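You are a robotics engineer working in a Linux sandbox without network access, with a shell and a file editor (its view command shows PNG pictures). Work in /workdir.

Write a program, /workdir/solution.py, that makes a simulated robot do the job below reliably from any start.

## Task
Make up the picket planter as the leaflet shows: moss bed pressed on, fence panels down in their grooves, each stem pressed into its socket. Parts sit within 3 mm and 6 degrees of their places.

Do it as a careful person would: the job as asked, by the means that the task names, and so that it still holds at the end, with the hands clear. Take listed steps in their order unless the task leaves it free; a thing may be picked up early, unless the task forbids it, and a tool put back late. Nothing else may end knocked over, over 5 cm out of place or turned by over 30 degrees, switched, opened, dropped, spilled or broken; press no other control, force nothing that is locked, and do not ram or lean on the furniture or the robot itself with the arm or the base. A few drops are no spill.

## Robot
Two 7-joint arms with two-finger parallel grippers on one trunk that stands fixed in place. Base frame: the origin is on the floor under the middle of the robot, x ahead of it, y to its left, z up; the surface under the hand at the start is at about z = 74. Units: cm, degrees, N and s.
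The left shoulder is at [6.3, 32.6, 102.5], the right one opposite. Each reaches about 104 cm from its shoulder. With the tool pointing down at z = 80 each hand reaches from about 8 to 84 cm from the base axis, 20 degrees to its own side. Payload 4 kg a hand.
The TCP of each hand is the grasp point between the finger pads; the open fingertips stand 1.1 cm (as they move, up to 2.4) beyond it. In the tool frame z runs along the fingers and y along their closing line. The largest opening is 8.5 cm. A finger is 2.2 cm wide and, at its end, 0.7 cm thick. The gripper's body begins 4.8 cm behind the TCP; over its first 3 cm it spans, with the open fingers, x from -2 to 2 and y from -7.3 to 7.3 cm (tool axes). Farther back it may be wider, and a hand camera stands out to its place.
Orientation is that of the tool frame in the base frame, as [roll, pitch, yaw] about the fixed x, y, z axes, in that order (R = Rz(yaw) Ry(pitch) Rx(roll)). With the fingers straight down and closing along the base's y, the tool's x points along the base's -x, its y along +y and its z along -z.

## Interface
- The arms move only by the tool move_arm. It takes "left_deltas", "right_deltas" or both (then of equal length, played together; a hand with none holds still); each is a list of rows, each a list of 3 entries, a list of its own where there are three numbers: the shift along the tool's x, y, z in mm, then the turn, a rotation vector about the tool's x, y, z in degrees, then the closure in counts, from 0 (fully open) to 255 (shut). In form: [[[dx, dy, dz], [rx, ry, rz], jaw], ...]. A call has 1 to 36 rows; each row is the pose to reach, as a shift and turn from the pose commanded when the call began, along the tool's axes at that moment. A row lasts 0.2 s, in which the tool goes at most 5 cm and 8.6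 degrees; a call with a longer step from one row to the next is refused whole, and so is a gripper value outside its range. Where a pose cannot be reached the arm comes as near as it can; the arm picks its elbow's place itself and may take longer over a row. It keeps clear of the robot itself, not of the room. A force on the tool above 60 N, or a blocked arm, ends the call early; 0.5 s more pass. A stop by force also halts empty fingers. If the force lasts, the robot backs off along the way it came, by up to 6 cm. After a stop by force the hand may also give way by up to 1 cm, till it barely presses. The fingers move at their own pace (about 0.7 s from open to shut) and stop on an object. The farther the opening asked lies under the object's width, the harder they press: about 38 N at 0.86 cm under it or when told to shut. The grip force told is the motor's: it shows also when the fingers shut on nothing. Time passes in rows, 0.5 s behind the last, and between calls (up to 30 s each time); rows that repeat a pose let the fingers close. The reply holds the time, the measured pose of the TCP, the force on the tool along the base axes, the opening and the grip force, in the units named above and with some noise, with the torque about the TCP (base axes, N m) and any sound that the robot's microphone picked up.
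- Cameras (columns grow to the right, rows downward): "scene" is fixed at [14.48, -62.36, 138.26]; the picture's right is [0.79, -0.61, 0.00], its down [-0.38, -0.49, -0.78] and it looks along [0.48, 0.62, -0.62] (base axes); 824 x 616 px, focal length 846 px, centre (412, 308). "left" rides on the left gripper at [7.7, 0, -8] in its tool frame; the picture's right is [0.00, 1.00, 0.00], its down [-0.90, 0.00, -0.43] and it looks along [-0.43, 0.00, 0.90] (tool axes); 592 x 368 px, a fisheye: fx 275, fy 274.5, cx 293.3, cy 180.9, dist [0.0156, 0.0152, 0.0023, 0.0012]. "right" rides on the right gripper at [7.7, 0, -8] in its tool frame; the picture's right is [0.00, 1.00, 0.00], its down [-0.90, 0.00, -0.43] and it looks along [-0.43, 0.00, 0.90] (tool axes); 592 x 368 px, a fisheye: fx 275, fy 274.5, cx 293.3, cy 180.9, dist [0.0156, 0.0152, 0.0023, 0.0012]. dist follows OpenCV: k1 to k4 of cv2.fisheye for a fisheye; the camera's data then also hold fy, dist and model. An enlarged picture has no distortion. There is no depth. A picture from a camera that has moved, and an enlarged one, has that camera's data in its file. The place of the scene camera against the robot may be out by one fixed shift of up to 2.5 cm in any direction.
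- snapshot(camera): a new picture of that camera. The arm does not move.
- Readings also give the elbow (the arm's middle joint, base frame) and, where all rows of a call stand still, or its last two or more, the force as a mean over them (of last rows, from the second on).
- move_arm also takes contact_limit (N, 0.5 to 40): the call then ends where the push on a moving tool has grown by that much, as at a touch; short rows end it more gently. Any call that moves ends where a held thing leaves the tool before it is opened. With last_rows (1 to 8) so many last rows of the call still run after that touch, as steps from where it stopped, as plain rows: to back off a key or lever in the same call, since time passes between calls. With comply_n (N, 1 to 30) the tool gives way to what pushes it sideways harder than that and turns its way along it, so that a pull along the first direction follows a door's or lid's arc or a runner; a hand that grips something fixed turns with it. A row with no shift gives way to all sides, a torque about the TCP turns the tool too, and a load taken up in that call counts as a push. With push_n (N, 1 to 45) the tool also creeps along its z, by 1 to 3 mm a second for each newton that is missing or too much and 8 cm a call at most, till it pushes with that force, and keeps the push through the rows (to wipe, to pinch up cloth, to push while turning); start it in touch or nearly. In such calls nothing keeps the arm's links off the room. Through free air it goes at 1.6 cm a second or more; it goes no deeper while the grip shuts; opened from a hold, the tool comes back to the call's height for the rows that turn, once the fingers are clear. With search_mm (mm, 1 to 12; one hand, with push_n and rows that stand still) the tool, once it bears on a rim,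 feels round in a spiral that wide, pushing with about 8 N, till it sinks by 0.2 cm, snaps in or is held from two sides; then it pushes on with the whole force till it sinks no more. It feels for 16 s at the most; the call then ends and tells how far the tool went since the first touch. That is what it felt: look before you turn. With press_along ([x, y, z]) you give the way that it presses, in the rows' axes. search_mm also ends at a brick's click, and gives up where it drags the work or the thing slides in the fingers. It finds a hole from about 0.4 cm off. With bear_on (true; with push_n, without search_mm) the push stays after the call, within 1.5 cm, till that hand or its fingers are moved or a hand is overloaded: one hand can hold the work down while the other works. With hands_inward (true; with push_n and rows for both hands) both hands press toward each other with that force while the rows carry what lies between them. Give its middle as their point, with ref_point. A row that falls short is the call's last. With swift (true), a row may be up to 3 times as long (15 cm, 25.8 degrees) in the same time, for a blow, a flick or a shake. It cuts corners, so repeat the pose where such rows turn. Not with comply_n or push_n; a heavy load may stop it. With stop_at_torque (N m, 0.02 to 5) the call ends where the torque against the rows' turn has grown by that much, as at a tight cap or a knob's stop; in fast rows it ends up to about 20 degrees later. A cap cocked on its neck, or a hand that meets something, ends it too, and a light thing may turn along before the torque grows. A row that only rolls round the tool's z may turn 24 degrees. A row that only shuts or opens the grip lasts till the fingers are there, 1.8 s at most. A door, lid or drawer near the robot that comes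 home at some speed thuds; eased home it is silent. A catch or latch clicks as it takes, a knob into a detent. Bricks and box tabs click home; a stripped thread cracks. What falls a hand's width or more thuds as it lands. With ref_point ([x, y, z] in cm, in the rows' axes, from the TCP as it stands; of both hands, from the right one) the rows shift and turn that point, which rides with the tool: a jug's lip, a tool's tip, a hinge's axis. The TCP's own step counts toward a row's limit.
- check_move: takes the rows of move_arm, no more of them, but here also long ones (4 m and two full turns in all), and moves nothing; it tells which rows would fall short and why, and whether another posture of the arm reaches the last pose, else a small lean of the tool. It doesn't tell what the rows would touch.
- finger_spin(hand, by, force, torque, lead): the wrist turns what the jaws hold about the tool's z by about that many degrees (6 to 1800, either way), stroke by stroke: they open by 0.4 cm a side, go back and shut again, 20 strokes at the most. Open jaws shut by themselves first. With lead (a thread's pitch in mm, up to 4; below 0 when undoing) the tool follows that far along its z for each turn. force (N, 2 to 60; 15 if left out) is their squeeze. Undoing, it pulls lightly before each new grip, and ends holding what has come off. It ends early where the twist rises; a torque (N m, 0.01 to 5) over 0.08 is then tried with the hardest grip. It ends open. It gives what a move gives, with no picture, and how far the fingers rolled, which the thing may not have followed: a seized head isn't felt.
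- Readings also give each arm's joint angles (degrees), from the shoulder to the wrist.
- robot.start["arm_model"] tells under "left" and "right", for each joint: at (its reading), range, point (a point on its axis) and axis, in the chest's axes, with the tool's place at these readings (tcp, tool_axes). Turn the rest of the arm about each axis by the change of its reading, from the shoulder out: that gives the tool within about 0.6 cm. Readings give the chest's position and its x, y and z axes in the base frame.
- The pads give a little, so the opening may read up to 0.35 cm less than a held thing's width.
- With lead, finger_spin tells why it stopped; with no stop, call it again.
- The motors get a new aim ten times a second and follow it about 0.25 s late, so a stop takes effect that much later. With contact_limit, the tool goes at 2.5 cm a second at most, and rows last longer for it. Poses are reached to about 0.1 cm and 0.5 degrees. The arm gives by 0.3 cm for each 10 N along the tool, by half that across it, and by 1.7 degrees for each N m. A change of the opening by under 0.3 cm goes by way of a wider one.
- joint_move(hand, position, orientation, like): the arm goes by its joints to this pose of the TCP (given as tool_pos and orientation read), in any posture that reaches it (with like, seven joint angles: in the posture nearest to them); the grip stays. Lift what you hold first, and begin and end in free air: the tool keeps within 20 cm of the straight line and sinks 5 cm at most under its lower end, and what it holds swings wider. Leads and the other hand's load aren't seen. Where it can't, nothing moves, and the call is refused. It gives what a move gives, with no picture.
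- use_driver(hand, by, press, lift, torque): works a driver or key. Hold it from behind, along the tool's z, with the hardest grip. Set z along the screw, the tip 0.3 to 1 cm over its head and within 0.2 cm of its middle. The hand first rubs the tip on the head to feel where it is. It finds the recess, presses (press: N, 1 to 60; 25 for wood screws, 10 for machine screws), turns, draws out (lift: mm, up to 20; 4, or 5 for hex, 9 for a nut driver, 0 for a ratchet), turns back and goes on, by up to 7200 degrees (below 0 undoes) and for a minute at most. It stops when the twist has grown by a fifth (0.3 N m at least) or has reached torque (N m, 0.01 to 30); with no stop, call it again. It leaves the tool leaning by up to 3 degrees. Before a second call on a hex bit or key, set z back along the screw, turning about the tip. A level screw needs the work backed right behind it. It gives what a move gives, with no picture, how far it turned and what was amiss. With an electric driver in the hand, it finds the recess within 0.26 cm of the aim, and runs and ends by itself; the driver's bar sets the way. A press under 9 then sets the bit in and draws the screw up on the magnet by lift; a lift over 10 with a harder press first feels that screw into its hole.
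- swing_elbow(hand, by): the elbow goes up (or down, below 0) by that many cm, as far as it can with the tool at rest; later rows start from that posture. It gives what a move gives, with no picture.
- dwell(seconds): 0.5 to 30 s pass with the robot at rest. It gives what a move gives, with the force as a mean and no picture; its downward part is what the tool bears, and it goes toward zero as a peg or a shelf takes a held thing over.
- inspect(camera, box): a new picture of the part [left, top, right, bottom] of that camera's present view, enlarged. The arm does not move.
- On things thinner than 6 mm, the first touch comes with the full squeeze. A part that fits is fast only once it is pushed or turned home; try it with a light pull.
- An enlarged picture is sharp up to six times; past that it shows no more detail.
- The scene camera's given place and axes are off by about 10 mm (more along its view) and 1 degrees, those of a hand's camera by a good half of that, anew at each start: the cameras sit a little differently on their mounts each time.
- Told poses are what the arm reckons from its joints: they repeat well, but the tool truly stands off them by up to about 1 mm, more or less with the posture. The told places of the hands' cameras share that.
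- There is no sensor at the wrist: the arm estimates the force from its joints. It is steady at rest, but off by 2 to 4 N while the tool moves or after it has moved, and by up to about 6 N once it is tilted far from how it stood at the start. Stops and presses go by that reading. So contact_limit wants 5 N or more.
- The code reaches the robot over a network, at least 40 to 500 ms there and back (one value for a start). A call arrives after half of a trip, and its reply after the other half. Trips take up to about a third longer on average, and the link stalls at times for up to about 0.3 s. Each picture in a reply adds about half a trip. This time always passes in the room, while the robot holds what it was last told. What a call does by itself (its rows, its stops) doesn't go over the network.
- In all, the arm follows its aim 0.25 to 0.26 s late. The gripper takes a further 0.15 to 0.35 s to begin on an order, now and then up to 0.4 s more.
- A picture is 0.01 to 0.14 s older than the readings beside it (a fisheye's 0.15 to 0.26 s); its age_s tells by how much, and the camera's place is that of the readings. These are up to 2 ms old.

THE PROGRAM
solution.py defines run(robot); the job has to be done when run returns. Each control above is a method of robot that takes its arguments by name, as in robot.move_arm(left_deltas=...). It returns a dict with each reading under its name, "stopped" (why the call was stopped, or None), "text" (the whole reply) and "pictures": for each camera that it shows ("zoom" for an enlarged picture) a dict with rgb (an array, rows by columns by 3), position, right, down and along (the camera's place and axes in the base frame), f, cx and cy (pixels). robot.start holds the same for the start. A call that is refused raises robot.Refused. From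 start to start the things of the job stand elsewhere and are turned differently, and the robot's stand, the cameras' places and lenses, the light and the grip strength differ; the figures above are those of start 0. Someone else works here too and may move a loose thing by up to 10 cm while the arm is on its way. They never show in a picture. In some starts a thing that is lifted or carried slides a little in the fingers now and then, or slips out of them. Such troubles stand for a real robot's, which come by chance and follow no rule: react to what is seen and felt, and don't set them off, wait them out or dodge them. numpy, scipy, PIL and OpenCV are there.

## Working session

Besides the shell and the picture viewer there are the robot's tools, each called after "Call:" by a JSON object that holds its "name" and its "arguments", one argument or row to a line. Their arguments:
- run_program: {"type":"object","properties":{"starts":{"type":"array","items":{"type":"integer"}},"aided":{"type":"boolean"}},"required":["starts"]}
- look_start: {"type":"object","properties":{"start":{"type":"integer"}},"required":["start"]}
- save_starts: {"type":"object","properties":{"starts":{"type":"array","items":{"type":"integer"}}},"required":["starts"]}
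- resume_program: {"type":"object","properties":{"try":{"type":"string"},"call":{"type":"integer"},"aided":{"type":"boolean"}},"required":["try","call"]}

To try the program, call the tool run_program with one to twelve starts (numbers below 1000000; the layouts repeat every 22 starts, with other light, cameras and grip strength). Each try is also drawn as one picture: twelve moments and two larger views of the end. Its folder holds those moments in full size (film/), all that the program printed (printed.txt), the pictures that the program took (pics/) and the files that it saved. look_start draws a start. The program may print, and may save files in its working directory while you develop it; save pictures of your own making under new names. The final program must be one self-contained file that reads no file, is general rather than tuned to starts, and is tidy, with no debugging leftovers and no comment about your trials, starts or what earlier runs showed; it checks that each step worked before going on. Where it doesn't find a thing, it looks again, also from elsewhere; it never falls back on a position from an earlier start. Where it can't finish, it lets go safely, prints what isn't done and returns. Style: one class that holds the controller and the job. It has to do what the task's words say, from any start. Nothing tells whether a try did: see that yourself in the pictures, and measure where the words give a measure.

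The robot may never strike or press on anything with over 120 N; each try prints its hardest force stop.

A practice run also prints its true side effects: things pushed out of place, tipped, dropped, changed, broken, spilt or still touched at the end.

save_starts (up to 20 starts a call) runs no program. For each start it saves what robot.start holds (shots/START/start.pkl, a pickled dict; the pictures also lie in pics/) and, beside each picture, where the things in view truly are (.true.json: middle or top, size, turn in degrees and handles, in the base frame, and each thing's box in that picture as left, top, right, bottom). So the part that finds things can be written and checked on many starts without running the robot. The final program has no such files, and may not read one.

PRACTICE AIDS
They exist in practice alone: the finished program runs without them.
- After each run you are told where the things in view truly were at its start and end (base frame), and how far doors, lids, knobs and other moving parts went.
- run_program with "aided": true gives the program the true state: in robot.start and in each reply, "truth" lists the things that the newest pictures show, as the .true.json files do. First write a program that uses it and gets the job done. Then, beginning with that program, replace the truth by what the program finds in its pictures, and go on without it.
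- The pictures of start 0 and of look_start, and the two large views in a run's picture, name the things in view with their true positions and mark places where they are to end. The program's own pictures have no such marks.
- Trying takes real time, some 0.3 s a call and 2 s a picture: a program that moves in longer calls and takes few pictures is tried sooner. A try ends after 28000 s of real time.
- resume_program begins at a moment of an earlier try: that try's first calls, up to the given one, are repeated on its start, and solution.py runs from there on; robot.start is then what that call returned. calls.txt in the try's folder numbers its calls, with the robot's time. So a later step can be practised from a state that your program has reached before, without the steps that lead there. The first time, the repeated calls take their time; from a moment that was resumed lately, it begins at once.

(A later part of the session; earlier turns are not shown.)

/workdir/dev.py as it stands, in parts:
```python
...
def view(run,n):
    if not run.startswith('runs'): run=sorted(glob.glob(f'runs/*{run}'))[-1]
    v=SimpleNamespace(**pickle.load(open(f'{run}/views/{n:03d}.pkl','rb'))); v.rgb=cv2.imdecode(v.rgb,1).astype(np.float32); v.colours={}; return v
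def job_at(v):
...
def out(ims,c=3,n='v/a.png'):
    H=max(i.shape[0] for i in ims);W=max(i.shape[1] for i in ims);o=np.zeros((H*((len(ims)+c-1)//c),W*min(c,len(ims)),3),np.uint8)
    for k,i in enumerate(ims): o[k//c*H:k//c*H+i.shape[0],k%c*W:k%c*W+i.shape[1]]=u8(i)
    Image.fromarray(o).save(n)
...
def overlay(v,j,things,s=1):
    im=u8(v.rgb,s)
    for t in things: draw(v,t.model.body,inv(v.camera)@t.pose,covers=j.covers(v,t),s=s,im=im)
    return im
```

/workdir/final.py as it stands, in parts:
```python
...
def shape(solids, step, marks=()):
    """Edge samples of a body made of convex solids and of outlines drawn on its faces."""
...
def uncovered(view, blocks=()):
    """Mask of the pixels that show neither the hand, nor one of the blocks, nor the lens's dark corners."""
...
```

Call:
{"name": "run_program", "arguments": {
  "starts": [63,64,65,66,67,68,69,70,71,72,73,74],
  "aided": true
}}

```text
start 63: the program ran to its end; ended at 1062 s after 443 calls; force stops 0; side effects: none; picture: runs/016_start63/film.png
truly, at the start (base frame, cm): long fence panel middle [53.0, 40.5, 78.1], turned 0.0 degrees; long fence panel middle [53.0, 36.3, 78.1], turned 0.0 degrees; long fence panel middle [53.0, 32.1, 78.1], turned 0.0 degrees; long fence panel middle [53.0, 27.9, 78.1], turned 0.0 degrees; short fence panel middle [53.0, 23.7, 78.1], turned 0.0 degrees; short fence panel middle [53.0, 19.5, 78.1], turned 0.0 degrees; moss bed middle [64.8, 5.7, 76.9], turned 108.0 degrees; red tulip middle [58.0, -24.5, 81.7], turned -90.0 degrees; grass tuft middle [41.0, -14.2, 76.3], turned -10.0 degrees; yellow tulip middle [58.0, -31.0, 82.3], turned -90.0 degrees; yellow tulip middle [47.5, -37.5, 82.3], turned -90.0 degrees; grass tuft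 middle [75.2, -15.4, 75.1], turned -34.0 degrees; red tulip middle [47.5, -31.0, 81.7], turned -90.0 degrees; planter base middle [52.0, 0.0, 79.0], turned -90.0 degrees; planter kit board middle [56.0, 0.0, 75.4], turned -90.0 degrees
truly, at the end (base frame, cm): long fence panel middle [48.4, 7.6, 79.7], turned -90.0 degrees; long fence panel middle [55.6, -7.6, 79.7], turned -90.0 degrees; long fence panel middle [55.6, 7.6, 79.7], turned -90.0 degrees; long fence panel middle [48.4, -7.5, 79.7], turned -90.0 degrees; short fence panel middle [52.0, 15.2, 79.7], turned 0.0 degrees; short fence panel middle [52.0, -15.2, 79.7], turned 0.0 degrees; moss bed middle [52.0, 0.0, 78.5], turned 90.0 degrees; red tulip middle [58.0, -24.5, 81.7], turned -90.0 degrees; grass tuft middle [52.0, 7.1, 83.8], turned 0.0 degrees; yellow tulip middle [52.0, 2.4, 85.7], turned -89.0 degrees; yellow tulip middle [52.0, -2.3, 85.7], turned -90.0 degrees; grass tuft middle [75.2, -15.4, 75.1], turned -34.0 degrees; red tulip middle [47.5, -31.0, 81.7], turned -90.0 degrees
Setback: the moss bed slipped out of the fingers.
Setback: no grass tuft can be taken.
Setback: no grass tuft can be taken.
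Setback: no grass tuft can be taken.
Not done: 1 x grass tuft, 2 x red tulip

start 64: the program ran to its end; ended at 642 s after 303 calls; force stops 0; side effects: none; picture: runs/016_start64/film.png
truly, at the start (base frame, cm): long fence panel middle [48.0, 30.5, 78.1], turned 0.0 degrees; long fence panel middle [48.0, 26.3, 78.1], turned 0.0 degrees; long fence panel middle [48.0, 22.1, 78.1], turned 0.0 degrees; long fence panel middle [48.0, 17.9, 78.1], turned 0.0 degrees; short fence panel middle [48.0, 13.7, 78.1], turned 0.0 degrees; short fence panel middle [48.0, 9.5, 78.1], turned 0.0 degrees; moss bed middle [62.5, -30.0, 76.9], turned 74.0 degrees; red tulip middle [53.0, -34.5, 81.7], turned -90.0 degrees; grass tuft middle [57.2, -54.5, 76.0], turned 164.0 degrees; yellow tulip middle [53.0, -41.0, 82.3], turned -90.0 degrees; yellow tulip middle [42.5, -47.5, 82.3], turned -90.0 degrees; grass tuft middle [35.2, -36.2, 76.0], turned 28.0 degrees; red tulip middle [42.5, -41.0, 81.7], turned -90.0 degrees; planter base middle [47.0, -10.0, 79.0], turned -90.0 degrees; planter kit board middle [51.0, -10.0, 75.4], turned -90.0 degrees
truly, at the end (base frame, cm): long fence panel middle [50.6, -2.4, 79.7], turned -90.0 degrees; long fence panel middle [43.4, -17.6, 79.7], turned 90.0 degrees; long fence panel middle [50.6, -17.6, 79.7], turned -90.0 degrees; long fence panel middle [48.0, 14.8, 78.0], turned -11.0 degrees; short fence panel middle [48.0, 13.5, 78.1], turned 0.0 degrees; short fence panel middle [48.0, 9.5, 78.1], turned 0.0 degrees; moss bed middle [47.0, -10.0, 78.5], turned 90.0 degrees; red tulip middle [53.0, -34.5, 81.7], turned -90.0 degrees; grass tuft middle [57.2, -54.5, 76.0], turned 164.0 degrees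; yellow tulip middle [53.0, -41.0, 82.3], turned -90.0 degrees; yellow tulip middle [42.5, -47.5, 82.3], turned -90.0 degrees; grass tuft middle [35.2, -36.2, 76.0], turned 28.0 degrees; red tulip middle [42.5, -41.0, 81.7], turned -90.0 degrees
Setback: the long panel slipped out of the fingers.
Setback: no long panel can be taken.
Setback: no long panel can be taken.
Setback: no long panel can be taken.
Not done: 1 x long panel, 2 x short panel, 2 x yellow tulip, 2 x grass tuft, 2 x red tulip

start 65: the program ran to its end; ended at 1093 s after 440 calls; force stops 0; side effects: none; picture: runs/016_start65/film.png
truly, at the start (base frame, cm): long fence panel middle [53.0, 40.5, 78.1], turned 0.0 degrees; long fence panel middle [53.0, 36.3, 78.1], turned 0.0 degrees; long fence panel middle [53.0, 32.1, 78.1], turned 0.0 degrees; long fence panel middle [53.0, 27.9, 78.1], turned 0.0 degrees; short fence panel middle [53.0, 23.7, 78.1], turned 0.0 degrees; short fence panel middle [53.0, 19.5, 78.1], turned 0.0 degrees; moss bed middle [66.3, 3.7, 76.9], turned -74.0 degrees; red tulip middle [58.0, -24.5, 81.7], turned -90.0 degrees; grass tuft middle [71.7, -18.9, 76.3], turned 75.0 degrees; yellow tulip middle [58.0, -31.0, 82.3], turned -90.0 degrees; yellow tulip middle [47.5, -37.5, 82.3], turned -90.0 degrees; grass tuft middle [42.5, -28.8, 76.3], turned -158.0 degrees; red tulip middle [47.5, -31.0, 81.7], turned -90.0 degrees; planter base middle [52.0, 0.0, 79.0], turned -90.0 degrees; planter kit board middle [56.0, 0.0, 75.4], turned -90.0 degrees
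truly, at the end (base frame, cm): long fence panel middle [48.6, 7.6, 79.7], turned 90.0 degrees; long fence panel middle [55.7, -7.6, 79.7], turned -90.0 degrees; long fence panel middle [55.7, 7.7, 79.7], turned -90.0 degrees; long fence panel middle [48.6, -7.6, 79.7], turned -90.0 degrees; short fence panel middle [52.1, -15.2, 79.7], turned 1.0 degrees; short fence panel middle [52.1, 15.2, 79.7], turned 0.0 degrees; moss bed middle [52.1, 0.0, 78.5], turned -90.0 degrees; red tulip middle [52.2, -11.7, 85.1], turned -88.0 degrees; grass tuft middle [52.1, -7.0, 83.8], turned -178.0 degrees; yellow tulip middle [52.1, 2.4, 85.7], turned -90.0 degrees; yellow tulip middle [52.1, -2.3, 85.7], turned -79.0 degrees; grass tuft middle [52.1, 7.1, 83.8], turned 2.0 degrees; red tulip middle [52.1, 11.8, 85.1], turned -90.0 degrees
Setback: the long panel slipped out of the fingers.
The planter is made up.

start 66: the program ran to its end; ended at 980 s after 405 calls; force stops 0; side effects: none; picture: runs/016_start66/film.png
truly, at the start (base frame, cm): long fence panel middle [53.0, 40.5, 78.1], turned 0.0 degrees; long fence panel middle [53.0, 36.3, 78.1], turned 0.0 degrees; long fence panel middle [53.0, 32.1, 78.1], turned 0.0 degrees; long fence panel middle [53.0, 27.9, 78.1], turned 0.0 degrees; short fence panel middle [53.0, 23.7, 78.1], turned 0.0 degrees; short fence panel middle [53.0, 19.5, 78.1], turned 0.0 degrees; moss bed middle [62.6, -5.8, 76.9], turned -89.0 degrees; red tulip middle [58.0, -24.5, 81.7], turned -90.0 degrees; grass tuft middle [73.2, -20.3, 75.7], turned 143.0 degrees; yellow tulip middle [58.0, -31.0, 82.3], turned -90.0 degrees; yellow tulip middle [47.5, -37.5, 82.3], turned -90.0 degrees; grass tuft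 middle [41.2, -15.5, 76.0], turned 121.0 degrees; red tulip middle [47.5, -31.0, 81.7], turned -90.0 degrees; planter base middle [52.0, 0.0, 79.0], turned -90.0 degrees; planter kit board middle [56.0, 0.0, 75.4], turned -90.0 degrees
truly, at the end (base frame, cm): long fence panel middle [48.4, 7.6, 79.7], turned -90.0 degrees; long fence panel middle [55.6, -7.6, 79.7], turned -90.0 degrees; long fence panel middle [55.6, 7.7, 79.7], turned -90.0 degrees; long fence panel middle [48.4, -7.6, 79.7], turned -90.0 degrees; short fence panel middle [52.0, -15.2, 79.7], turned 0.0 degrees; short fence panel middle [52.0, 15.2, 79.7], turned 0.0 degrees; moss bed middle [52.0, 0.0, 78.5], turned -90.0 degrees; red tulip middle [52.0, -11.7, 85.1], turned -88.0 degrees; grass tuft middle [52.0, -7.0, 83.8], turned -108.0 degrees; yellow tulip middle [52.0, 2.4, 85.7], turned -89.0 degrees; yellow tulip middle [52.0, -2.3, 85.7], turned -90.0 degrees; grass tuft middle [52.0, 7.0, 83.8], turned 2.0 degrees; red tulip middle [52.0, 11.8, 85.1], turned -91.0 degrees
The planter is made up.

start 67: the program ran to its end; ended at 972 s after 391 calls; force stops 0; side effects: none; picture: runs/016_start67/film.png
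truly, at the start (base frame, cm): long fence panel middle [53.0, 35.5, 78.1], turned 0.0 degrees; long fence panel middle [53.0, 31.3, 78.1], turned 0.0 degrees; long fence panel middle [53.0, 27.1, 78.1], turned 0.0 degrees; long fence panel middle [53.0, 22.9, 78.1], turned 0.0 degrees; short fence panel middle [53.0, 18.7, 78.1], turned 0.0 degrees; short fence panel middle [53.0, 14.5, 78.1], turned 0.0 degrees; moss bed middle [66.7, -4.5, 76.9], turned -102.0 degrees; red tulip middle [58.0, -29.5, 81.7], turned -90.0 degrees; grass tuft middle [39.3, -14.2, 76.0], turned 151.0 degrees; yellow tulip middle [58.0, -36.0, 82.3], turned -90.0 degrees; yellow tulip middle [47.5, -42.5, 82.3], turned -90.0 degrees; grass tuft middle [38.4, -49.3, 75.1], turned 61.0 degrees; red tulip middle [47.5, -36.0, 81.7], turned -90.0 degrees; planter base middle [52.0, -5.0, 79.0], turned -90.0 degrees; planter kit board middle [56.0, -5.0, 75.4], turned -90.0 degrees
truly, at the end (base frame, cm): long fence panel middle [48.5, 2.6, 79.7], turned -90.0 degrees; long fence panel middle [48.4, -12.6, 79.7], turned -90.0 degrees; long fence panel middle [55.6, -12.5, 79.7], turned -90.0 degrees; long fence panel middle [55.6, 2.6, 79.7], turned -90.0 degrees; short fence panel middle [52.0, 10.3, 79.7], turned 0.0 degrees; short fence panel middle [52.1, -20.2, 79.7], turned 0.0 degrees; moss bed middle [52.0, -5.0, 78.5], turned -90.0 degrees; red tulip middle [52.0, 6.8, 85.1], turned -90.0 degrees; grass tuft middle [52.0, 2.1, 83.8], turned 15.0 degrees; yellow tulip middle [52.0, -2.6, 85.7], turned -89.0 degrees; yellow tulip middle [52.0, -7.3, 85.7], turned -87.0 degrees; grass tuft middle [52.0, -12.0, 83.8], turned 40.0 degrees; red tulip middle [52.0, -16.7, 85.1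], turned -89.0 degrees
The planter is made up.

start 68: the program ran to its end; ended at 1185 s after 452 calls; force stops 0; side effects: stem is still touched; picture: runs/016_start68/film.png
truly, at the start (base frame, cm): long fence panel middle [58.0, 40.5, 78.1], turned 0.0 degrees; long fence panel middle [58.0, 36.3, 78.1], turned 0.0 degrees; long fence panel middle [58.0, 32.1, 78.1], turned 0.0 degrees; long fence panel middle [58.0, 27.9, 78.1], turned 0.0 degrees; short fence panel middle [58.0, 23.7, 78.1], turned 0.0 degrees; short fence panel middle [58.0, 19.5, 78.1], turned 0.0 degrees; moss bed middle [66.9, -5.3, 76.9], turned 93.0 degrees; red tulip middle [63.0, -24.5, 81.7], turned -90.0 degrees; grass tuft middle [49.8, -21.9, 76.3], turned -169.0 degrees; yellow tulip middle [63.0, -31.0, 82.3], turned -90.0 degrees; yellow tulip middle [52.5, -37.5, 82.3], turned -90.0 degrees; grass tuft middle [52.3, -44.0, 76.0], turned -130.0 degrees; red tulip middle [52.5, -31.0, 81.7], turned -90.0 degrees; planter base middle [57.0, 0.0, 79.0], turned -90.0 degrees; planter kit board middle [61.0, 0.0, 75.4], turned -90.0 degrees
truly, at the end (base frame, cm): long fence panel middle [53.6, 7.7, 79.7], turned -90.0 degrees; long fence panel middle [60.8, -7.5, 79.7], turned -90.0 degrees; long fence panel middle [60.7, 7.6, 79.7], turned 90.0 degrees; long fence panel middle [53.6, -7.4, 79.7], turned -90.0 degrees; short fence panel middle [57.2, 15.3, 79.7], turned 0.0 degrees; short fence panel middle [57.1, -15.1, 79.7], turned 0.0 degrees; moss bed middle [57.1, 0.1, 78.5], turned 90.0 degrees; red tulip middle [51.1, -42.1, 106.5], turned -144.0 degrees; grass tuft middle [57.1, -7.0, 83.8], turned -180.0 degrees; yellow tulip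 middle [57.2, 2.6, 85.8], turned -88.0 degrees; yellow tulip middle [57.1, -2.1, 85.8], turned -86.0 degrees; grass tuft middle [57.1, 7.1, 83.8], turned -2.0 degrees; red tulip middle [57.1, -11.6, 85.1], turned -89.0 degrees
Setback: the red tulip did not go home.
Setback: the red tulip could not be made out in the hand.
Setback: the red tulip could not be made out in the hand.
Not done: 1 x red tulip

start 69: the program ran to its end; ended at 941 s after 388 calls; force stops 0; side effects: none; picture: runs/016_start69/film.png
truly, at the start (base frame, cm): long fence panel middle [58.0, 30.5, 78.1], turned 0.0 degrees; long fence panel middle [58.0, 26.3, 78.1], turned 0.0 degrees; long fence panel middle [58.0, 22.1, 78.1], turned 0.0 degrees; long fence panel middle [58.0, 17.9, 78.1], turned 0.0 degrees; short fence panel middle [58.0, 13.7, 78.1], turned 0.0 degrees; short fence panel middle [58.0, 9.5, 78.1], turned 0.0 degrees; moss bed middle [68.5, -10.0, 76.9], turned -90.0 degrees; red tulip middle [63.0, -34.5, 81.7], turned -90.0 degrees; grass tuft middle [51.8, -30.1, 76.3], turned -87.0 degrees; yellow tulip middle [63.0, -41.0, 82.3], turned -90.0 degrees; yellow tulip middle [52.5, -47.5, 82.3], turned -90.0 degrees; grass tuft middle [82.7, -20.3, 75.1], turned 122.0 degrees; red tulip middle [52.5, -41.0, 81.7], turned -90.0 degrees; planter base middle [57.0, -10.0, 79.0], turned -90.0 degrees; planter kit board middle [61.0, -10.0, 75.4], turned -90.0 degrees
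truly, at the end (base frame, cm): long fence panel middle [53.4, -17.5, 79.7], turned 90.0 degrees; long fence panel middle [53.4, -2.4, 79.7], turned -90.0 degrees; long fence panel middle [60.6, -2.3, 79.7], turned 90.0 degrees; long fence panel middle [60.6, -17.6, 79.7], turned -90.0 degrees; short fence panel middle [57.0, 5.2, 79.7], turned 0.0 degrees; short fence panel middle [57.0, -25.1, 79.7], turned 0.0 degrees; moss bed middle [57.0, -10.0, 78.5], turned -90.0 degrees; red tulip middle [63.0, -34.5, 81.7], turned -90.0 degrees; grass tuft middle [57.1, -3.0, 83.8], turned 1.0 degrees; yellow tulip middle [57.0, -12.3, 85.7], turned -91.0 degrees; yellow tulip middle [57.0, -7.6, 85.7], turned -91.0 degrees; grass tuft middle [82.7, -20.3, 75.1], turned 122.0 degrees; red tulip middle [52.5, -41.0, 81.7], turned -90.0 degrees
Setback: no grass tuft can be taken.
Setback: no grass tuft can be taken.
Setback: no grass tuft can be taken.
Not done: 1 x grass tuft, 2 x red tulip

start 70: the program ran to its end; ended at 1085 s after 406 calls; force stops 0; side effects: none; picture: runs/016_start70/film.png
truly, at the start (base frame, cm): long fence panel middle [53.0, 35.5, 78.1], turned 0.0 degrees; long fence panel middle [53.0, 31.3, 78.1], turned 0.0 degrees; long fence panel middle [53.0, 27.1, 78.1], turned 0.0 degrees; long fence panel middle [53.0, 22.9, 78.1], turned 0.0 degrees; short fence panel middle [53.0, 18.7, 78.1], turned 0.0 degrees; short fence panel middle [53.0, 14.5, 78.1], turned 0.0 degrees; moss bed middle [70.7, -4.6, 76.9], turned 92.0 degrees; red tulip middle [58.0, -29.5, 81.7], turned -90.0 degrees; grass tuft middle [68.4, -39.7, 76.3], turned -106.0 degrees; yellow tulip middle [58.0, -36.0, 82.3], turned -90.0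 degrees; yellow tulip middle [47.5, -42.5, 82.3], turned -90.0 degrees; grass tuft middle [60.3, -24.9, 76.3], turned -125.0 degrees; red tulip middle [47.5, -36.0, 81.7], turned -90.0 degrees; planter base middle [52.0, -5.0, 79.0], turned -90.0 degrees; planter kit board middle [56.0, -5.0, 75.4], turned -90.0 degrees
truly, at the end (base frame, cm): long fence panel middle [48.5, 2.6, 79.7], turned -90.0 degrees; long fence panel middle [55.7, -12.5, 79.7], turned -90.0 degrees; long fence panel middle [55.6, 2.6, 79.7], turned -90.0 degrees; long fence panel middle [48.5, -12.5, 79.7], turned -90.0 degrees; short fence panel middle [52.0, 10.2, 79.7], turned 0.0 degrees; short fence panel middle [52.1, -20.2, 79.7], turned 0.0 degrees; moss bed middle [52.0, -5.0, 78.5], turned 90.0 degrees; red tulip middle [52.0, 6.8, 85.1], turned -91.0 degrees; grass tuft middle [52.1, 2.1, 83.8], turned 0.0 degrees; yellow tulip middle [52.0, -2.6, 85.7], turned -90.0 degrees; yellow tulip middle [52.0, -7.3, 85.7], turned -90.0 degrees; grass tuft middle [52.0, -12.0, 83.8], turned -175.0 degrees; red tulip middle [52.1, -16.7, 85.1], turned -91.0 degrees
The planter is made up.

start 71: the program ran to its end; ended at 969 s after 403 calls; force stops 0; side effects: none; picture: runs/016_start71/film.png
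truly, at the start (base frame, cm): long fence panel middle [53.0, 30.5, 78.1], turned 0.0 degrees; long fence panel middle [53.0, 26.3, 78.1], turned 0.0 degrees; long fence panel middle [53.0, 22.1, 78.1], turned 0.0 degrees; long fence panel middle [53.0, 17.9, 78.1], turned 0.0 degrees; short fence panel middle [53.0, 13.7, 78.1], turned 0.0 degrees; short fence panel middle [53.0, 9.5, 78.1], turned 0.0 degrees; moss bed middle [66.0, -1.9, 76.9], turned -68.0 degrees; red tulip middle [58.0, -34.5, 81.7], turned -90.0 degrees; grass tuft middle [39.9, -27.7, 76.0], turned 36.0 degrees; yellow tulip middle [58.0, -41.0, 82.3], turned -90.0 degrees; yellow tulip middle [47.5, -47.5, 82.3], turned -90.0 degrees; grass tuft middle [60.3, -50.4, 76.3], turned -60.0 degrees; red tulip middle [47.5, -41.0, 81.7], turned -90.0 degrees; planter base middle [52.0, -10.0, 79.0], turned -90.0 degrees; planter kit board middle [56.0, -10.0, 75.4], turned -90.0 degrees
truly, at the end (base frame, cm): long fence panel middle [48.5, -2.4, 79.7], turned 90.0 degrees; long fence panel middle [55.6, -2.4, 79.7], turned -90.0 degrees; long fence panel middle [55.7, -17.6, 79.7], turned -90.0 degrees; long fence panel middle [48.5, -17.6, 79.7], turned 90.0 degrees; short fence panel middle [52.0, 5.3, 79.7], turned 0.0 degrees; short fence panel middle [52.1, -25.2, 79.7], turned -1.0 degrees; moss bed middle [52.0, -10.0, 78.5], turned -90.0 degrees; red tulip middle [52.1, -21.7, 85.1], turned -91.0 degrees; grass tuft middle [52.0, -17.0, 83.8], turned 143.0 degrees; yellow tulip middle [52.0, -12.3, 85.7], turned -91.0 degrees; yellow tulip middle [52.0, -7.6, 85.7], turned -90.0 degrees; grass tuft middle [52.0, -2.9, 83.8], turned 1.0 degrees; red tulip middle [52.1, 1.8,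 85.1], turned -91.0 degrees
The planter is made up.

start 72: the program ran to its end; ended at 976 s after 402 calls; force stops 0; side effects: none; picture: runs/016_start72/film.png
truly, at the start (base frame, cm): long fence panel middle [43.0, 30.5, 78.1], turned 0.0 degrees; long fence panel middle [43.0, 26.3, 78.1], turned 0.0 degrees; long fence panel middle [43.0, 22.1, 78.1], turned 0.0 degrees; long fence panel middle [43.0, 17.9, 78.1], turned 0.0 degrees; short fence panel middle [43.0, 13.7, 78.1], turned 0.0 degrees; short fence panel middle [43.0, 9.5, 78.1], turned 0.0 degrees; moss bed middle [58.2, 0.5, 76.9], turned -67.0 degrees; red tulip middle [48.0, -34.5, 81.7], turned -90.0 degrees; grass tuft middle [50.4, -51.1, 76.3], turned -42.0 degrees; yellow tulip middle [48.0, -41.0, 82.3], turned -90.0 degrees; yellow tulip middle [37.5, -47.5, 82.3], turned -90.0 degrees; grass tuft middle [43.5, -53.8, 76.0], turned -137.0 degrees; red tulip middle [37.5, -41.0, 81.7], turned -90.0 degrees; planter kit board middle [46.0, -10.0, 75.4], turned -90.0 degrees; planter base middle [42.0, -10.0, 79.0], turned -90.0 degrees; planter leaflet middle [80.1, -7.1, 87.3], turned -91.0 degrees
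truly, at the end (base frame, cm): long fence panel middle [38.4, -2.4, 79.7], turned -90.0 degrees; long fence panel middle [45.6, -17.6, 79.7], turned -90.0 degrees; long fence panel middle [45.6, -2.4, 79.7], turned -90.0 degrees; long fence panel middle [38.4, -17.6, 79.7], turned -90.0 degrees; short fence panel middle [42.0, -25.2, 79.7], turned 0.0 degrees; short fence panel middle [42.0, 5.2, 79.7], turned 0.0 degrees; moss bed middle [42.0, -10.0, 78.5], turned -90.0 degrees; red tulip middle [42.1, 1.8, 85.1], turned -88.0 degrees; grass tuft middle [42.0, -3.0, 83.8], turned 2.0 degrees; yellow tulip middle [42.0, -7.6, 85.7], turned -91.0 degrees; yellow tulip middle [42.0, -12.4, 85.7], turned -91.0 degrees; grass tuft middle [42.0, -17.0, 83.8], turned 180.0 degrees; red tulip middle [42.0, -21.7, 85.1], turned -88.0 degrees
The planter is made up.

start 73: the program ran to its end; ended at 944 s after 406 calls; force stops 0; side effects: none; picture: runs/016_start73/film.png
truly, at the start (base frame, cm): long fence panel middle [43.0, 25.5, 78.1], turned 0.0 degrees; long fence panel middle [43.0, 21.3, 78.1], turned 0.0 degrees; long fence panel middle [43.0, 17.1, 78.1], turned 0.0 degrees; long fence panel middle [43.0, 12.9, 78.1], turned 0.0 degrees; short fence panel middle [43.0, 8.7, 78.1], turned 0.0 degrees; short fence panel middle [43.0, 4.5, 78.1], turned 0.0 degrees; moss bed middle [57.7, -7.0, 76.9], turned 64.0 degrees; red tulip middle [48.0, -39.5, 81.7], turned -90.0 degrees; grass tuft middle [57.0, -41.9, 76.3], turned -165.0 degrees; yellow tulip middle [48.0, -46.0, 82.3], turned -90.0 degrees; yellow tulip middle [37.5, -52.5, 82.3], turned -90.0 degrees; grass tuft middle [33.4, -10.0, 76.3], turned -20.0 degrees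; red tulip middle [37.5, -46.0, 81.7], turned -90.0 degrees; planter base middle [42.0, -15.0, 79.0], turned -90.0 degrees; planter kit board middle [46.0, -15.0, 75.4], turned -90.0 degrees
truly, at the end (base frame, cm): long fence panel middle [38.4, -7.4, 79.7], turned -90.0 degrees; long fence panel middle [38.4, -22.5, 79.7], turned 90.0 degrees; long fence panel middle [45.6, -22.6, 79.7], turned -90.0 degrees; long fence panel middle [45.6, -7.4, 79.7], turned -90.0 degrees; short fence panel middle [42.0, 0.2, 79.7], turned 0.0 degrees; short fence panel middle [42.0, -30.2, 79.7], turned 0.0 degrees; moss bed middle [42.0, -15.0, 78.5], turned 90.0 degrees; red tulip middle [42.1, -26.7, 85.1], turned -88.0 degrees; grass tuft middle [42.0, -22.0, 83.9], turned 168.0 degrees; yellow tulip middle [42.0, -12.6, 85.7], turned -90.0 degrees; yellow tulip middle [42.0, -17.3, 85.7], turned -88.0 degrees; grass tuft middle [42.0, -8.0, 83.8], turned 1.0 degrees; red tulip middle [42.0, -3.2, 85.1], turned -88.0 degrees
The planter is made up.

start 74: the program ran to its end; ended at 345 s after 166 calls; force stops 0; side effects: none; picture: runs/016_start74/film.png
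truly, at the start (base frame, cm): long fence panel middle [43.0, 30.5, 78.1], turned 0.0 degrees; long fence panel middle [43.0, 26.3, 78.1], turned 0.0 degrees; long fence panel middle [43.0, 22.1, 78.1], turned 0.0 degrees; long fence panel middle [43.0, 17.9, 78.1], turned 0.0 degrees; short fence panel middle [43.0, 13.7, 78.1], turned 0.0 degrees; short fence panel middle [43.0, 9.5, 78.1], turned 0.0 degrees; moss bed middle [61.5, -9.4, 76.9], turned 82.0 degrees; red tulip middle [48.0, -34.5, 81.7], turned -90.0 degrees; grass tuft middle [34.0, -31.7, 76.3], turned 1.0 degrees; yellow tulip middle [48.0, -41.0, 82.3], turned -90.0 degrees; yellow tulip middle [37.5, -47.5, 82.3], turned -90.0 degrees; grass tuft middle [32.8, -38.8, 76.3], turned -146.0 degrees; red tulip middle [37.5, -41.0, 81.7], turned -90.0 degrees; planter base middle [42.0, -10.0, 79.0], turned -90.0 degrees; planter kit board middle [46.0, -10.0, 75.4], turned -90.0 degrees; planter leaflet middle [80.0, -16.0, 87.3], turned -85.0 degrees
truly, at the end (base frame, cm): long fence panel middle [43.0, 30.5, 78.1], turned 0.0 degrees; long fence panel middle [43.0, 26.3, 78.1], turned 0.0 degrees; long fence panel middle [43.0, 22.1, 78.1], turned 0.0 degrees; long fence panel middle [43.0, 17.9, 78.1], turned 0.0 degrees; short fence panel middle [43.0, 13.7, 78.1], turned 0.0 degrees; short fence panel middle [43.0, 9.5, 78.1], turned 0.0 degrees; moss bed middle [42.0, -10.0, 78.5], turned 90.0 degrees; red tulip middle [48.0, -34.5, 81.7], turned -90.0 degrees; grass tuft middle [34.0, -31.7, 76.3], turned 1.0 degrees; yellow tulip middle [48.0, -41.0, 82.3], turned -90.0 degrees; yellow tulip middle [37.5, -47.5, 82.3], turned -90.0 degrees; grass tuft middle [32.8, -38.8, 76.3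], turned -146.0 degrees; red tulip middle [37.5, -41.0, 81.7], turned -90.0 degrees
Setback: the moss bed slipped out of the fingers.
Setback: no moss bed can be taken.
Setback: no moss bed can be taken.
Not done: 1 x moss bed, 4 x long panel, 2 x short panel, 2 x yellow tulip, 2 x grass tuft, 2 x red tulip
```

```bash
cd /workdir; for s in 63 64 65 74; do echo "--- $s"; grep -n -B7 -A1 "slipped" runs/016_start$s/log.txt | cut -c1-230; done; grep -h "^end" runs/016*/log.txt; grep -h "calibrate" runs/016_start63/log.txt
```

```text
--- 63
34-  aim l [0.31 0.18 0.93] 41 side 0.94 hidden 0.0
35-  fit [17, 18] l [0.58 0.76] moved [0.05 0.14] planter base [51.93  0.09 78.93] yaw 0.1 tilt 0.0 true d=[ 0.07 -0.09  0.07] yaw -90.0 tilt 0 0.4s
36-== moss bed call 66 t=142.9 cpu 17
37-  pick left merit 72.5 w 5 cost 0.8 z [ 0.  0. -1.] x [-0.34  0.94  0.  ] call 69
38-  fit [19] l [0.9] moved [0.35 1.82] moss bed [64.86  5.75 76.9 ] yaw 18.2 tilt 0.0 true d=[-0.06 -0.05 -0.  ] yaw 108.0 tilt 0 0.1s
39-   shut 5.0 [-0.4, -1.7, 3.6]
40-   #74 move_arm stopped in row 7 (left hand): the held thing left the tool; the commanded pose is now the measured one ['stopped in row 7 (left hand): the held thing left the tool; the commanded pose is now the measured one']
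41:!!  RuntimeError('the moss bed slipped out of the fingers') call 74 view 19
42-   scan ['green'] 0.82 [65.3  5.7 75.2]
--- 64
60-  pressed left [ 3.6 -7.6  1.6] z [ 0.01 -0.   -1.  ] 
61-== long panel call 111 t=247.2 cpu 24
62-  pick left merit 70.6 w 0.32 cost 0.0 z [ 0. -0. -1.] x [1. 0. 0.] call 114
63-  fit [27] l [0.88] moved [0.37 0.22] long panel [47.97 17.86 78.2 ] yaw -0.2 tilt 0.0 true d=[ 0.03  0.04 -0.1 ] yaw 0.0 tilt 0 0.1s
64-   shut 0.33 [0.8, -0.5, 0.3]
65-  got 0.33
66-   #120 move_arm stopped in row 10 (left hand): the held thing left the tool; the commanded pose is now the measured one ['stopped in row 10 (left hand): the held thing left the tool; the commanded pose is now the measured one'
67:!!  RuntimeError('the long panel slipped out of the fingers') call 120 view 27
68-   scan ['green', 'red'] 0.6 [ 52.9 -34.6  75.4]
--- 65
62-   #113 move l True {'step': 0.07, 'contact_limit': 6} left [-0.02  0.07 -0.07] 0.3 F [1.2, -0.4, 1.5] w 0.32 
63-  pressed left [ 3.6 -7.6  1.6] z [-0.01 -0.01 -1.  ] 
64-== long panel call 115 t=269.5 cpu 23
65-  pick left merit 70.6 w 0.32 cost 0.0 z [ 0. -0. -1.] x [1. 0. 0.] call 120
66-  fit [27] l [0.84] moved [0.3  0.17] long panel [53.02 32.2  78.2 ] yaw -0.2 tilt 0.0 true d=[-0.02 -0.1  -0.1 ] yaw 0.0 tilt 0 0.1s
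67-   shut 0.32 [-0.3, -1.0, 0.2]
68-   #125 move_arm stopped in row 7 (left hand): the held thing left the tool; the commanded pose is now the measured one ['stopped in row 7 (left hand): the held thing left the tool; the commanded pose is now the measured one']
69:!!  RuntimeError('the long panel slipped out of the fingers') call 125 view 27
70-   scan ['green', 'red'] 0.58 [ 58.2 -24.3  75.4]
--- 74
39-  fit [19] l [0.91] moved [0.57 2.03] moss bed [61.53 -9.29 76.9 ] yaw 172.0 tilt 0.0 true d=[-0.03 -0.11 -0.  ] yaw 82.0 tilt 0 0.1s
40-   shut 5.0 [-1.4, 1.0, 1.3]
41-  got 5.0
42-  aim r [ 0.54 -0.14  0.83] 34 side 0.92 hidden 0.19
43-  meas [20, 21] [0.86 1.   0.38 0.77] grip [ 0.05  0.05 -0.08  0.   -0.23 -0.23] base [-0.21  0.03  0.12] w [-0.09 -0.06 -0.08] 1.3s
44-       off [0.11 0.03 6.75] [ 0.33  0.2  -0.05] true d=[-0.02 -0.01 -0.08] yaw 90.0 tilt 1
45-   #80 move_arm stopped in row 10 (left hand): the force on the tool changed by as much as was asked; the commanded pose now lies on the row's line, as far along as the tool got ['heard: snap', "stopped in row 10 (left hand): t
46:!!  RuntimeError('the moss bed slipped out of the fingers') call 80 view 21
47-   scan ['green'] 0.19 [ 34.9 -39.7  75.2]
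end calls 443 views 98 t 1061.9 cpu 92.717124708
end calls 303 views 71 t 641.9 cpu 69.825505719
end calls 440 views 91 t 1093.2 cpu 102.409804124
end calls 405 views 83 t 980.2 cpu 96.691795089
end calls 391 views 82 t 971.8 cpu 91.332583738
end calls 452 views 99 t 1184.9 cpu 102.51733915
end calls 388 views 85 t 941.4 cpu 71.032647536
end calls 406 views 85 t 1085.0 cpu 99.039938063
end calls 403 views 83 t 969.2 cpu 93.643153525
end calls 402 views 87 t 975.6 cpu 94.246491881
end calls 406 views 85 t 943.9 cpu 94.880436705
end calls 166 views 41 t 345.0 cpu 45.144362844
calibrate left True [-0.18 -0.51 -0.26 -0.15  0.4  -0.11] [1. 1.] v 4 cpu 0.977337911
calibrate right True [ 0.27 -0.44 -0.85  0.53  0.2  -0.18] [0.99 1.  ] v 6 cpu 1.117651661
```

```bash
cd /workdir && tail -42 runs/016_start68/log.txt | cut -c1-230; for s in 63 69; do echo "--- $s"; grep  "grass tuft\|^!!" runs/016_start$s/log.txt | cut -c1-200; done
```

```text
  got 2.6
  aim l [-0.52  0.52  0.68] 22 side 0.99 hidden 0.0
  meas [78, 79] [0.76 0.41 0.73 0.87 0.89 0.98] grip [  0.29   0.13  -0.19   1.7  -10.11   0.72] base [-0.06  0.02  0.08] w [-0.21  0.14 -0.08] 1.8s
       off [-1.44 -1.14  3.35] [-5.88  8.43 -0.22] true d=[ 0.62  0.47 -0.25] yaw -90.0 tilt 0
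  meas [80, 81] [0.84 0.33 0.86 0.9  0.9  0.83] grip [ 0.66  0.15 -0.62  0.75 -4.29  1.01] base [ 0.18 -0.04  0.03] w [-0.04  0.1  -0.03] 0.3s
       off [-0.59 -0.29  3.74] [-2.43  3.61 -0.91] true d=[ 0.62  0.54 -0.96] yaw -90.0 tilt 10
  meas [82, 83] [0.9  0.34 0.93 1.   0.89 0.82] grip [-0.03 -0.03 -0.    1.03 -0.05 -0.06] base [-0.03  0.02 -0.02] w [-0.06  0.13 -0.04] 0.3s
       off [-0.13  0.1   3.09] [0.77 0.69 0.61] true d=[ 0.81  0.48 -0.91] yaw -88.0 tilt 15
   #390 move_arm stopped in row 6 (right hand): the force on the tool changed by as much as was asked; the commanded pose now lies on the row's line, as far along as the tool got ["stopped in row 6 (right hand): the force on the t
   #390 move r False {'step': 0.25, 'contact_limit': 13} left [ 0.02 -0.1  -1.28] 0.2 F [1.2, -0.6, 1.9] w 2.6 
  pressed right [-0.   11.75  3.6 ] z [ 0.38  0.31 -0.87] 
   #394 move r True {'step': 0.07, 'contact_limit': 22} left [ 0.02  0.06 -0.17] 0.3 F [-3.4, -4.7, 20.0] w 2.48 
  pressed right [-0.   11.75  3.6 ] z [ 0.38  0.3  -0.88] 
  meas [84, 85] [0.61 0.47 0.76 0.85 0.87 0.98] grip [-0.03 -0.05 -0.49  1.61 -7.37  1.22] base [ 0.09  0.06 -0.01] w [-0.03  0.15 -0.04] 1.6s
       off [-1.87 -1.21  2.19] [-4.82  7.71 -0.43] true d=[1.9  1.31 0.29] yaw -95.0 tilt 25
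  meas [86, 87] [0.68 0.31 0.82 0.44 0.9  0.81] grip [ 0.66 -0.02 -1.08 -0.56  1.11 -0.29] base [-0.02 -0.06  0.03] w [-0.05  0.1  -0.02] 0.3s
       off [0.06 0.21 4.22] [ 0.64 -1.32 -0.29] true d=[ 1.87  1.25 -0.75] yaw -93.0 tilt 33
  meas [88, 89] [0.63 0.37 0.69 0.39 0.9  0.91] grip [-0.01 -0.    0.01 -0.03 -0.59 -0.57] base [0.01 0.01 0.02] w [-0.03  0.1  -0.02] 0.4s
       off [-0.09 -0.17  3.02] [-0.8   0.14  0.65] true d=[ 1.95  1.27 -0.77] yaw -93.0 tilt 32
   #406 move_arm stopped in row 4 (right hand): the force on the tool changed by as much as was asked; the commanded pose now lies on the row's line, as far along as the tool got ["stopped in row 4 (right hand): the force on the t
   #406 move r False {'step': 0.5, 'contact_limit': 8} left [-0.04  0.03 -0.72] 0.4 F [0.1, 0.3, 1.3] w 2.48 
   #411 move_arm stopped in row 7 (right hand): the force on the tool changed by as much as was asked; the commanded pose now lies on the row's line, as far along as the tool got ["stopped in row 7 (right hand): the force on the t
   #411 move r False {'step': 0.25, 'contact_limit': 13} left [ 0.3  -0.17 -0.96] 0.5 F [2.1, -1.4, 1.0] w 2.48 
  pressed right [ 0.   11.75  3.6 ] z [ 0.47  0.38 -0.8 ] 
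   #415 move r True {'step': 0.07, 'contact_limit': 22} left [-0.03  0.01 -0.26] 0.4 F [2.3, -2.2, 5.7] w 2.48 
  pressed right [ 0.   11.75  3.6 ] z [ 0.46  0.37 -0.81] 
!!  RuntimeError('the red tulip did not go home') call 417 view 89
== red tulip call 423 t=1128.1 cpu 95
  aim l [0.23 0.84 0.5 ] 29 side 0.96 hidden 0.03
  meas [90, 91] [0.62 0.43 0.63 0.74 0.77 0.84] grip [ 0.18 -0.   -0.57  0.64 -0.5   0.77] base [ 0.02  0.08 -0.06] w [-0.04 -0.02  0.04] 1.6s
       off [-0.18  0.25  3.66] [ 0.95 -0.28  0.11] true d=[ 2.66 -1.24  0.15] yaw -148.0 tilt 47
  meas [92, 93] [0.7  0.35 0.79 0.81 0.75 0.94] grip [-0.17  0.04  0.32 -1.42 -0.1  -1.83] base [ 0.01  0.03 -0.02] w [-0.04 -0.    0.01] 0.3s
       off [-0.14 -0.44  2.62] [-1.94  1.11  0.65] true d=[ 2.66 -1.1   0.51] yaw -148.0 tilt 47
  meas [94, 95] [0.67 0.29 0.68 0.78 0.73 0.89] grip [ 0.   -0.04  0.    0.07  0.46 -0.77] base [-0.01  0.02 -0.01] w [-0.04  0.01 -0.01] 0.3s
!!  RuntimeError('the red tulip could not be made out in the hand') call 433 view 95
== red tulip call 439 t=1157.2 cpu 99
  aim l [0.43 0.75 0.5 ] 22 side 0.95 hidden 0.03
  meas [96, 97] [0.65 0.36 0.7  0.78 0.79 0.92] grip [ 0.16 -0.02  0.22  0.07 10.98 -1.3 ] base [-0.01 -0.   -0.04] w [-0.04 -0.02  0.01] 1.8s
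       off [ 1.97 -0.65  3.21] [ -3.7  -10.39   1.49] true d=[ 1.92 -0.96  0.58] yaw -148.0 tilt 48
  meas [98, 99] [0.71 0.27 0.71 0.81 0.81 0.96] grip [ 0.06 -0.1  -0.02  4.05  1.52  2.29] base [-0.01 -0.01 -0.  ] w [-0.06 -0.04  0.01] 0.3s
!!  RuntimeError('the red tulip could not be made out in the hand') call 446 view 99
end calls 452 views 99 t 1184.9 cpu 102.51733915
--- 63
     grass tuft [ 40.92 -14.2   76.37] yaw -100.0 tilt 82.0 true d=[ 0.08  0.   -0.07] yaw -10.0 tilt 83
!!  RuntimeError('the moss bed slipped out of the fingers') call 74 view 19
     grass tuft [ 40.92 -14.2   76.37] yaw -100.0 tilt 82.0 true d=[ 0.08  0.   -0.07] yaw -10.0 tilt 83
== grass tuft call 313 t=781.3 cpu 70
  fit [71, 72] r [0.7 0.8] moved [0.14 1.33] grass tuft [ 40.93 -14.09  76.33] yaw -100.1 tilt 83.2 true d=[ 0.07 -0.11 -0.03] yaw -10.0 tilt 83 1.6s
  fit [73] l [0.84] moved [0.17 1.53] grass tuft [ 40.83 -14.23  76.33] yaw -101.7 tilt 83.2 true d=[ 0.17  0.03 -0.03] yaw -10.0 tilt 83 0.1s
  laid grass tuft [67.87 -3.96 76.42] yaw 119.7 tilt 81.7 true d=[ 0.23  0.06 -0.12] yaw -151.0 tilt 83 call 332
== grass tuft call 332 t=841.0 cpu 79
  fit [74, 75] r [0.81 0.84] moved [0.14 2.04] grass tuft [68.11 -3.81 76.3 ] yaw 118.1 tilt 83.0 true d=[-0.01 -0.09  0.  ] yaw -151.0 tilt 83 2.1s
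  fit [76] l [0.75] moved [0.04 0.17] grass tuft [68.13 -3.79 76.3 ] yaw 118.2 tilt 83.0 true d=[-0.03 -0.11  0.  ] yaw -151.0 tilt 83 0.1s
== grass tuft call 357 t=912.7 cpu 86
!!  RuntimeError('no grass tuft can be taken') call 357 view 78
     grass tuft [52.09  7.2  83.82] yaw 90.1 tilt 0.0 true d=[-0.09 -0.1  -0.02] yaw 0.0 tilt 0
== grass tuft call 399 t=987.9 cpu 89
!!  RuntimeError('no grass tuft can be taken') call 399 view 88
     grass tuft [52.09  7.2  83.82] yaw 90.1 tilt 0.0 true d=[-0.09 -0.1  -0.02] yaw 0.0 tilt 0
== grass tuft call 439 t=1054.9 cpu 93
!!  RuntimeError('no grass tuft can be taken') call 439 view 98
--- 69
     grass tuft [ 51.7  -29.7   76.37] yaw 180.0 tilt 82.0 true d=[ 0.1  -0.4  -0.07] yaw -87.0 tilt 83
== grass tuft call 261 t=668.1 cpu 50
  fit [58, 59] r [0.82 0.73] moved [0.18 2.97] grass tuft [ 51.75 -30.    76.41] yaw -177.4 tilt 83.3 true d=[ 0.05 -0.1  -0.11] yaw -87.0 tilt 83 1.8s
  fit [60] r [0.84] moved [0.02 0.12] grass tuft [ 51.77 -29.99  76.41] yaw -177.5 tilt 83.3 true d=[ 0.03 -0.11 -0.11] yaw -87.0 tilt 83 0.1s
  laid grass tuft [ 69.36 -14.23  76.46] yaw 89.6 tilt 81.7 true d=[ 0.04  0.03 -0.16] yaw 180.0 tilt 83 call 278
== grass tuft call 278 t=718.5 cpu 56
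  fit [61, 62] r [0.8  0.83] moved [0.05 1.09] grass tuft [ 69.4  -14.2   76.39] yaw 89.7 tilt 82.6 true d=[-0.    0.   -0.09] yaw 180.0 tilt 83 2.6s
  fit [63] l [0.8] moved [0.09 1.12] grass tuft [ 69.55 -14.13  76.39] yaw 88.6 tilt 82.6 true d=[-0.15 -0.07 -0.09] yaw 180.0 tilt 83 0.1s
== grass tuft call 302 t=791.7 cpu 65
!!  RuntimeError('no grass tuft can be taken') call 302 view 65
     grass tuft [57.1  -2.87 83.87] yaw 90.1 tilt 0.0 true d=[ 0.   -0.13 -0.07] yaw 1.0 tilt 1
== grass tuft call 344 t=867.1 cpu 68
!!  RuntimeError('no grass tuft can be taken') call 344 view 75
     grass tuft [57.1  -2.87 83.87] yaw 90.1 tilt 0.0 true d=[ 0.   -0.13 -0.07] yaw 1.0 tilt 1
== grass tuft call 384 t=934.5 cpu 71
!!  RuntimeError('no grass tuft can be taken') call 384 view 85
```

```bash
cd /workdir && cat > t.py <<'E'
from dev import *
ims=[]
for r,a,b in (('016_start68',78,79),('016_start68',96,97)):
    V=[view(r,a),view(r,b)]; j=job_at(V[0])
    for v in V:
        s=600/max(v.rgb.shape[:2])
        ims.append(overlay(v,j,[t for t in j.things if t.in_hand is not None],s))
out(ims,2)
ims=[]
for r in ('016_start63','016_start69'):
    for n in (12,13,14):
        v=view(r,n); j=job_at(view(r,17)); m=uncovered(v,j.fixtures[:1]); ims.append(v.rgb*(0.6+0.4*m[...,None]))
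out(ims,3,'v/b.png')
E
python t.py; grep -B6 -m1 "meas \[78" runs/016_start68/log.txt | cut -c1-200
```

```text
== red tulip call 368 t=994.4 cpu 88
  pick right merit 68.9 w 2.52 cost 5.0 z [ 0.18  0.18 -0.97] x [0.68 0.68 0.26] call 371
  fit [77] r [0.79] moved [0.06 0.12] red tulip [ 63.04 -24.44  81.7 ] yaw 0.1 tilt 0.0 true d=[-0.04 -0.06  0.  ] yaw -90.0 tilt 0 0.1s
   shut 2.6 [1.1, -0.2, 0.2]
  got 2.6
  aim l [-0.52  0.52  0.68] 22 side 0.99 hidden 0.0
  meas [78, 79] [0.76 0.41 0.73 0.87 0.89 0.98] grip [  0.29   0.13  -0.19   1.7  -10.11   0.72] base [-0.06  0.02  0.08] w [-0.21  0.14 -0.08] 1.8s
```

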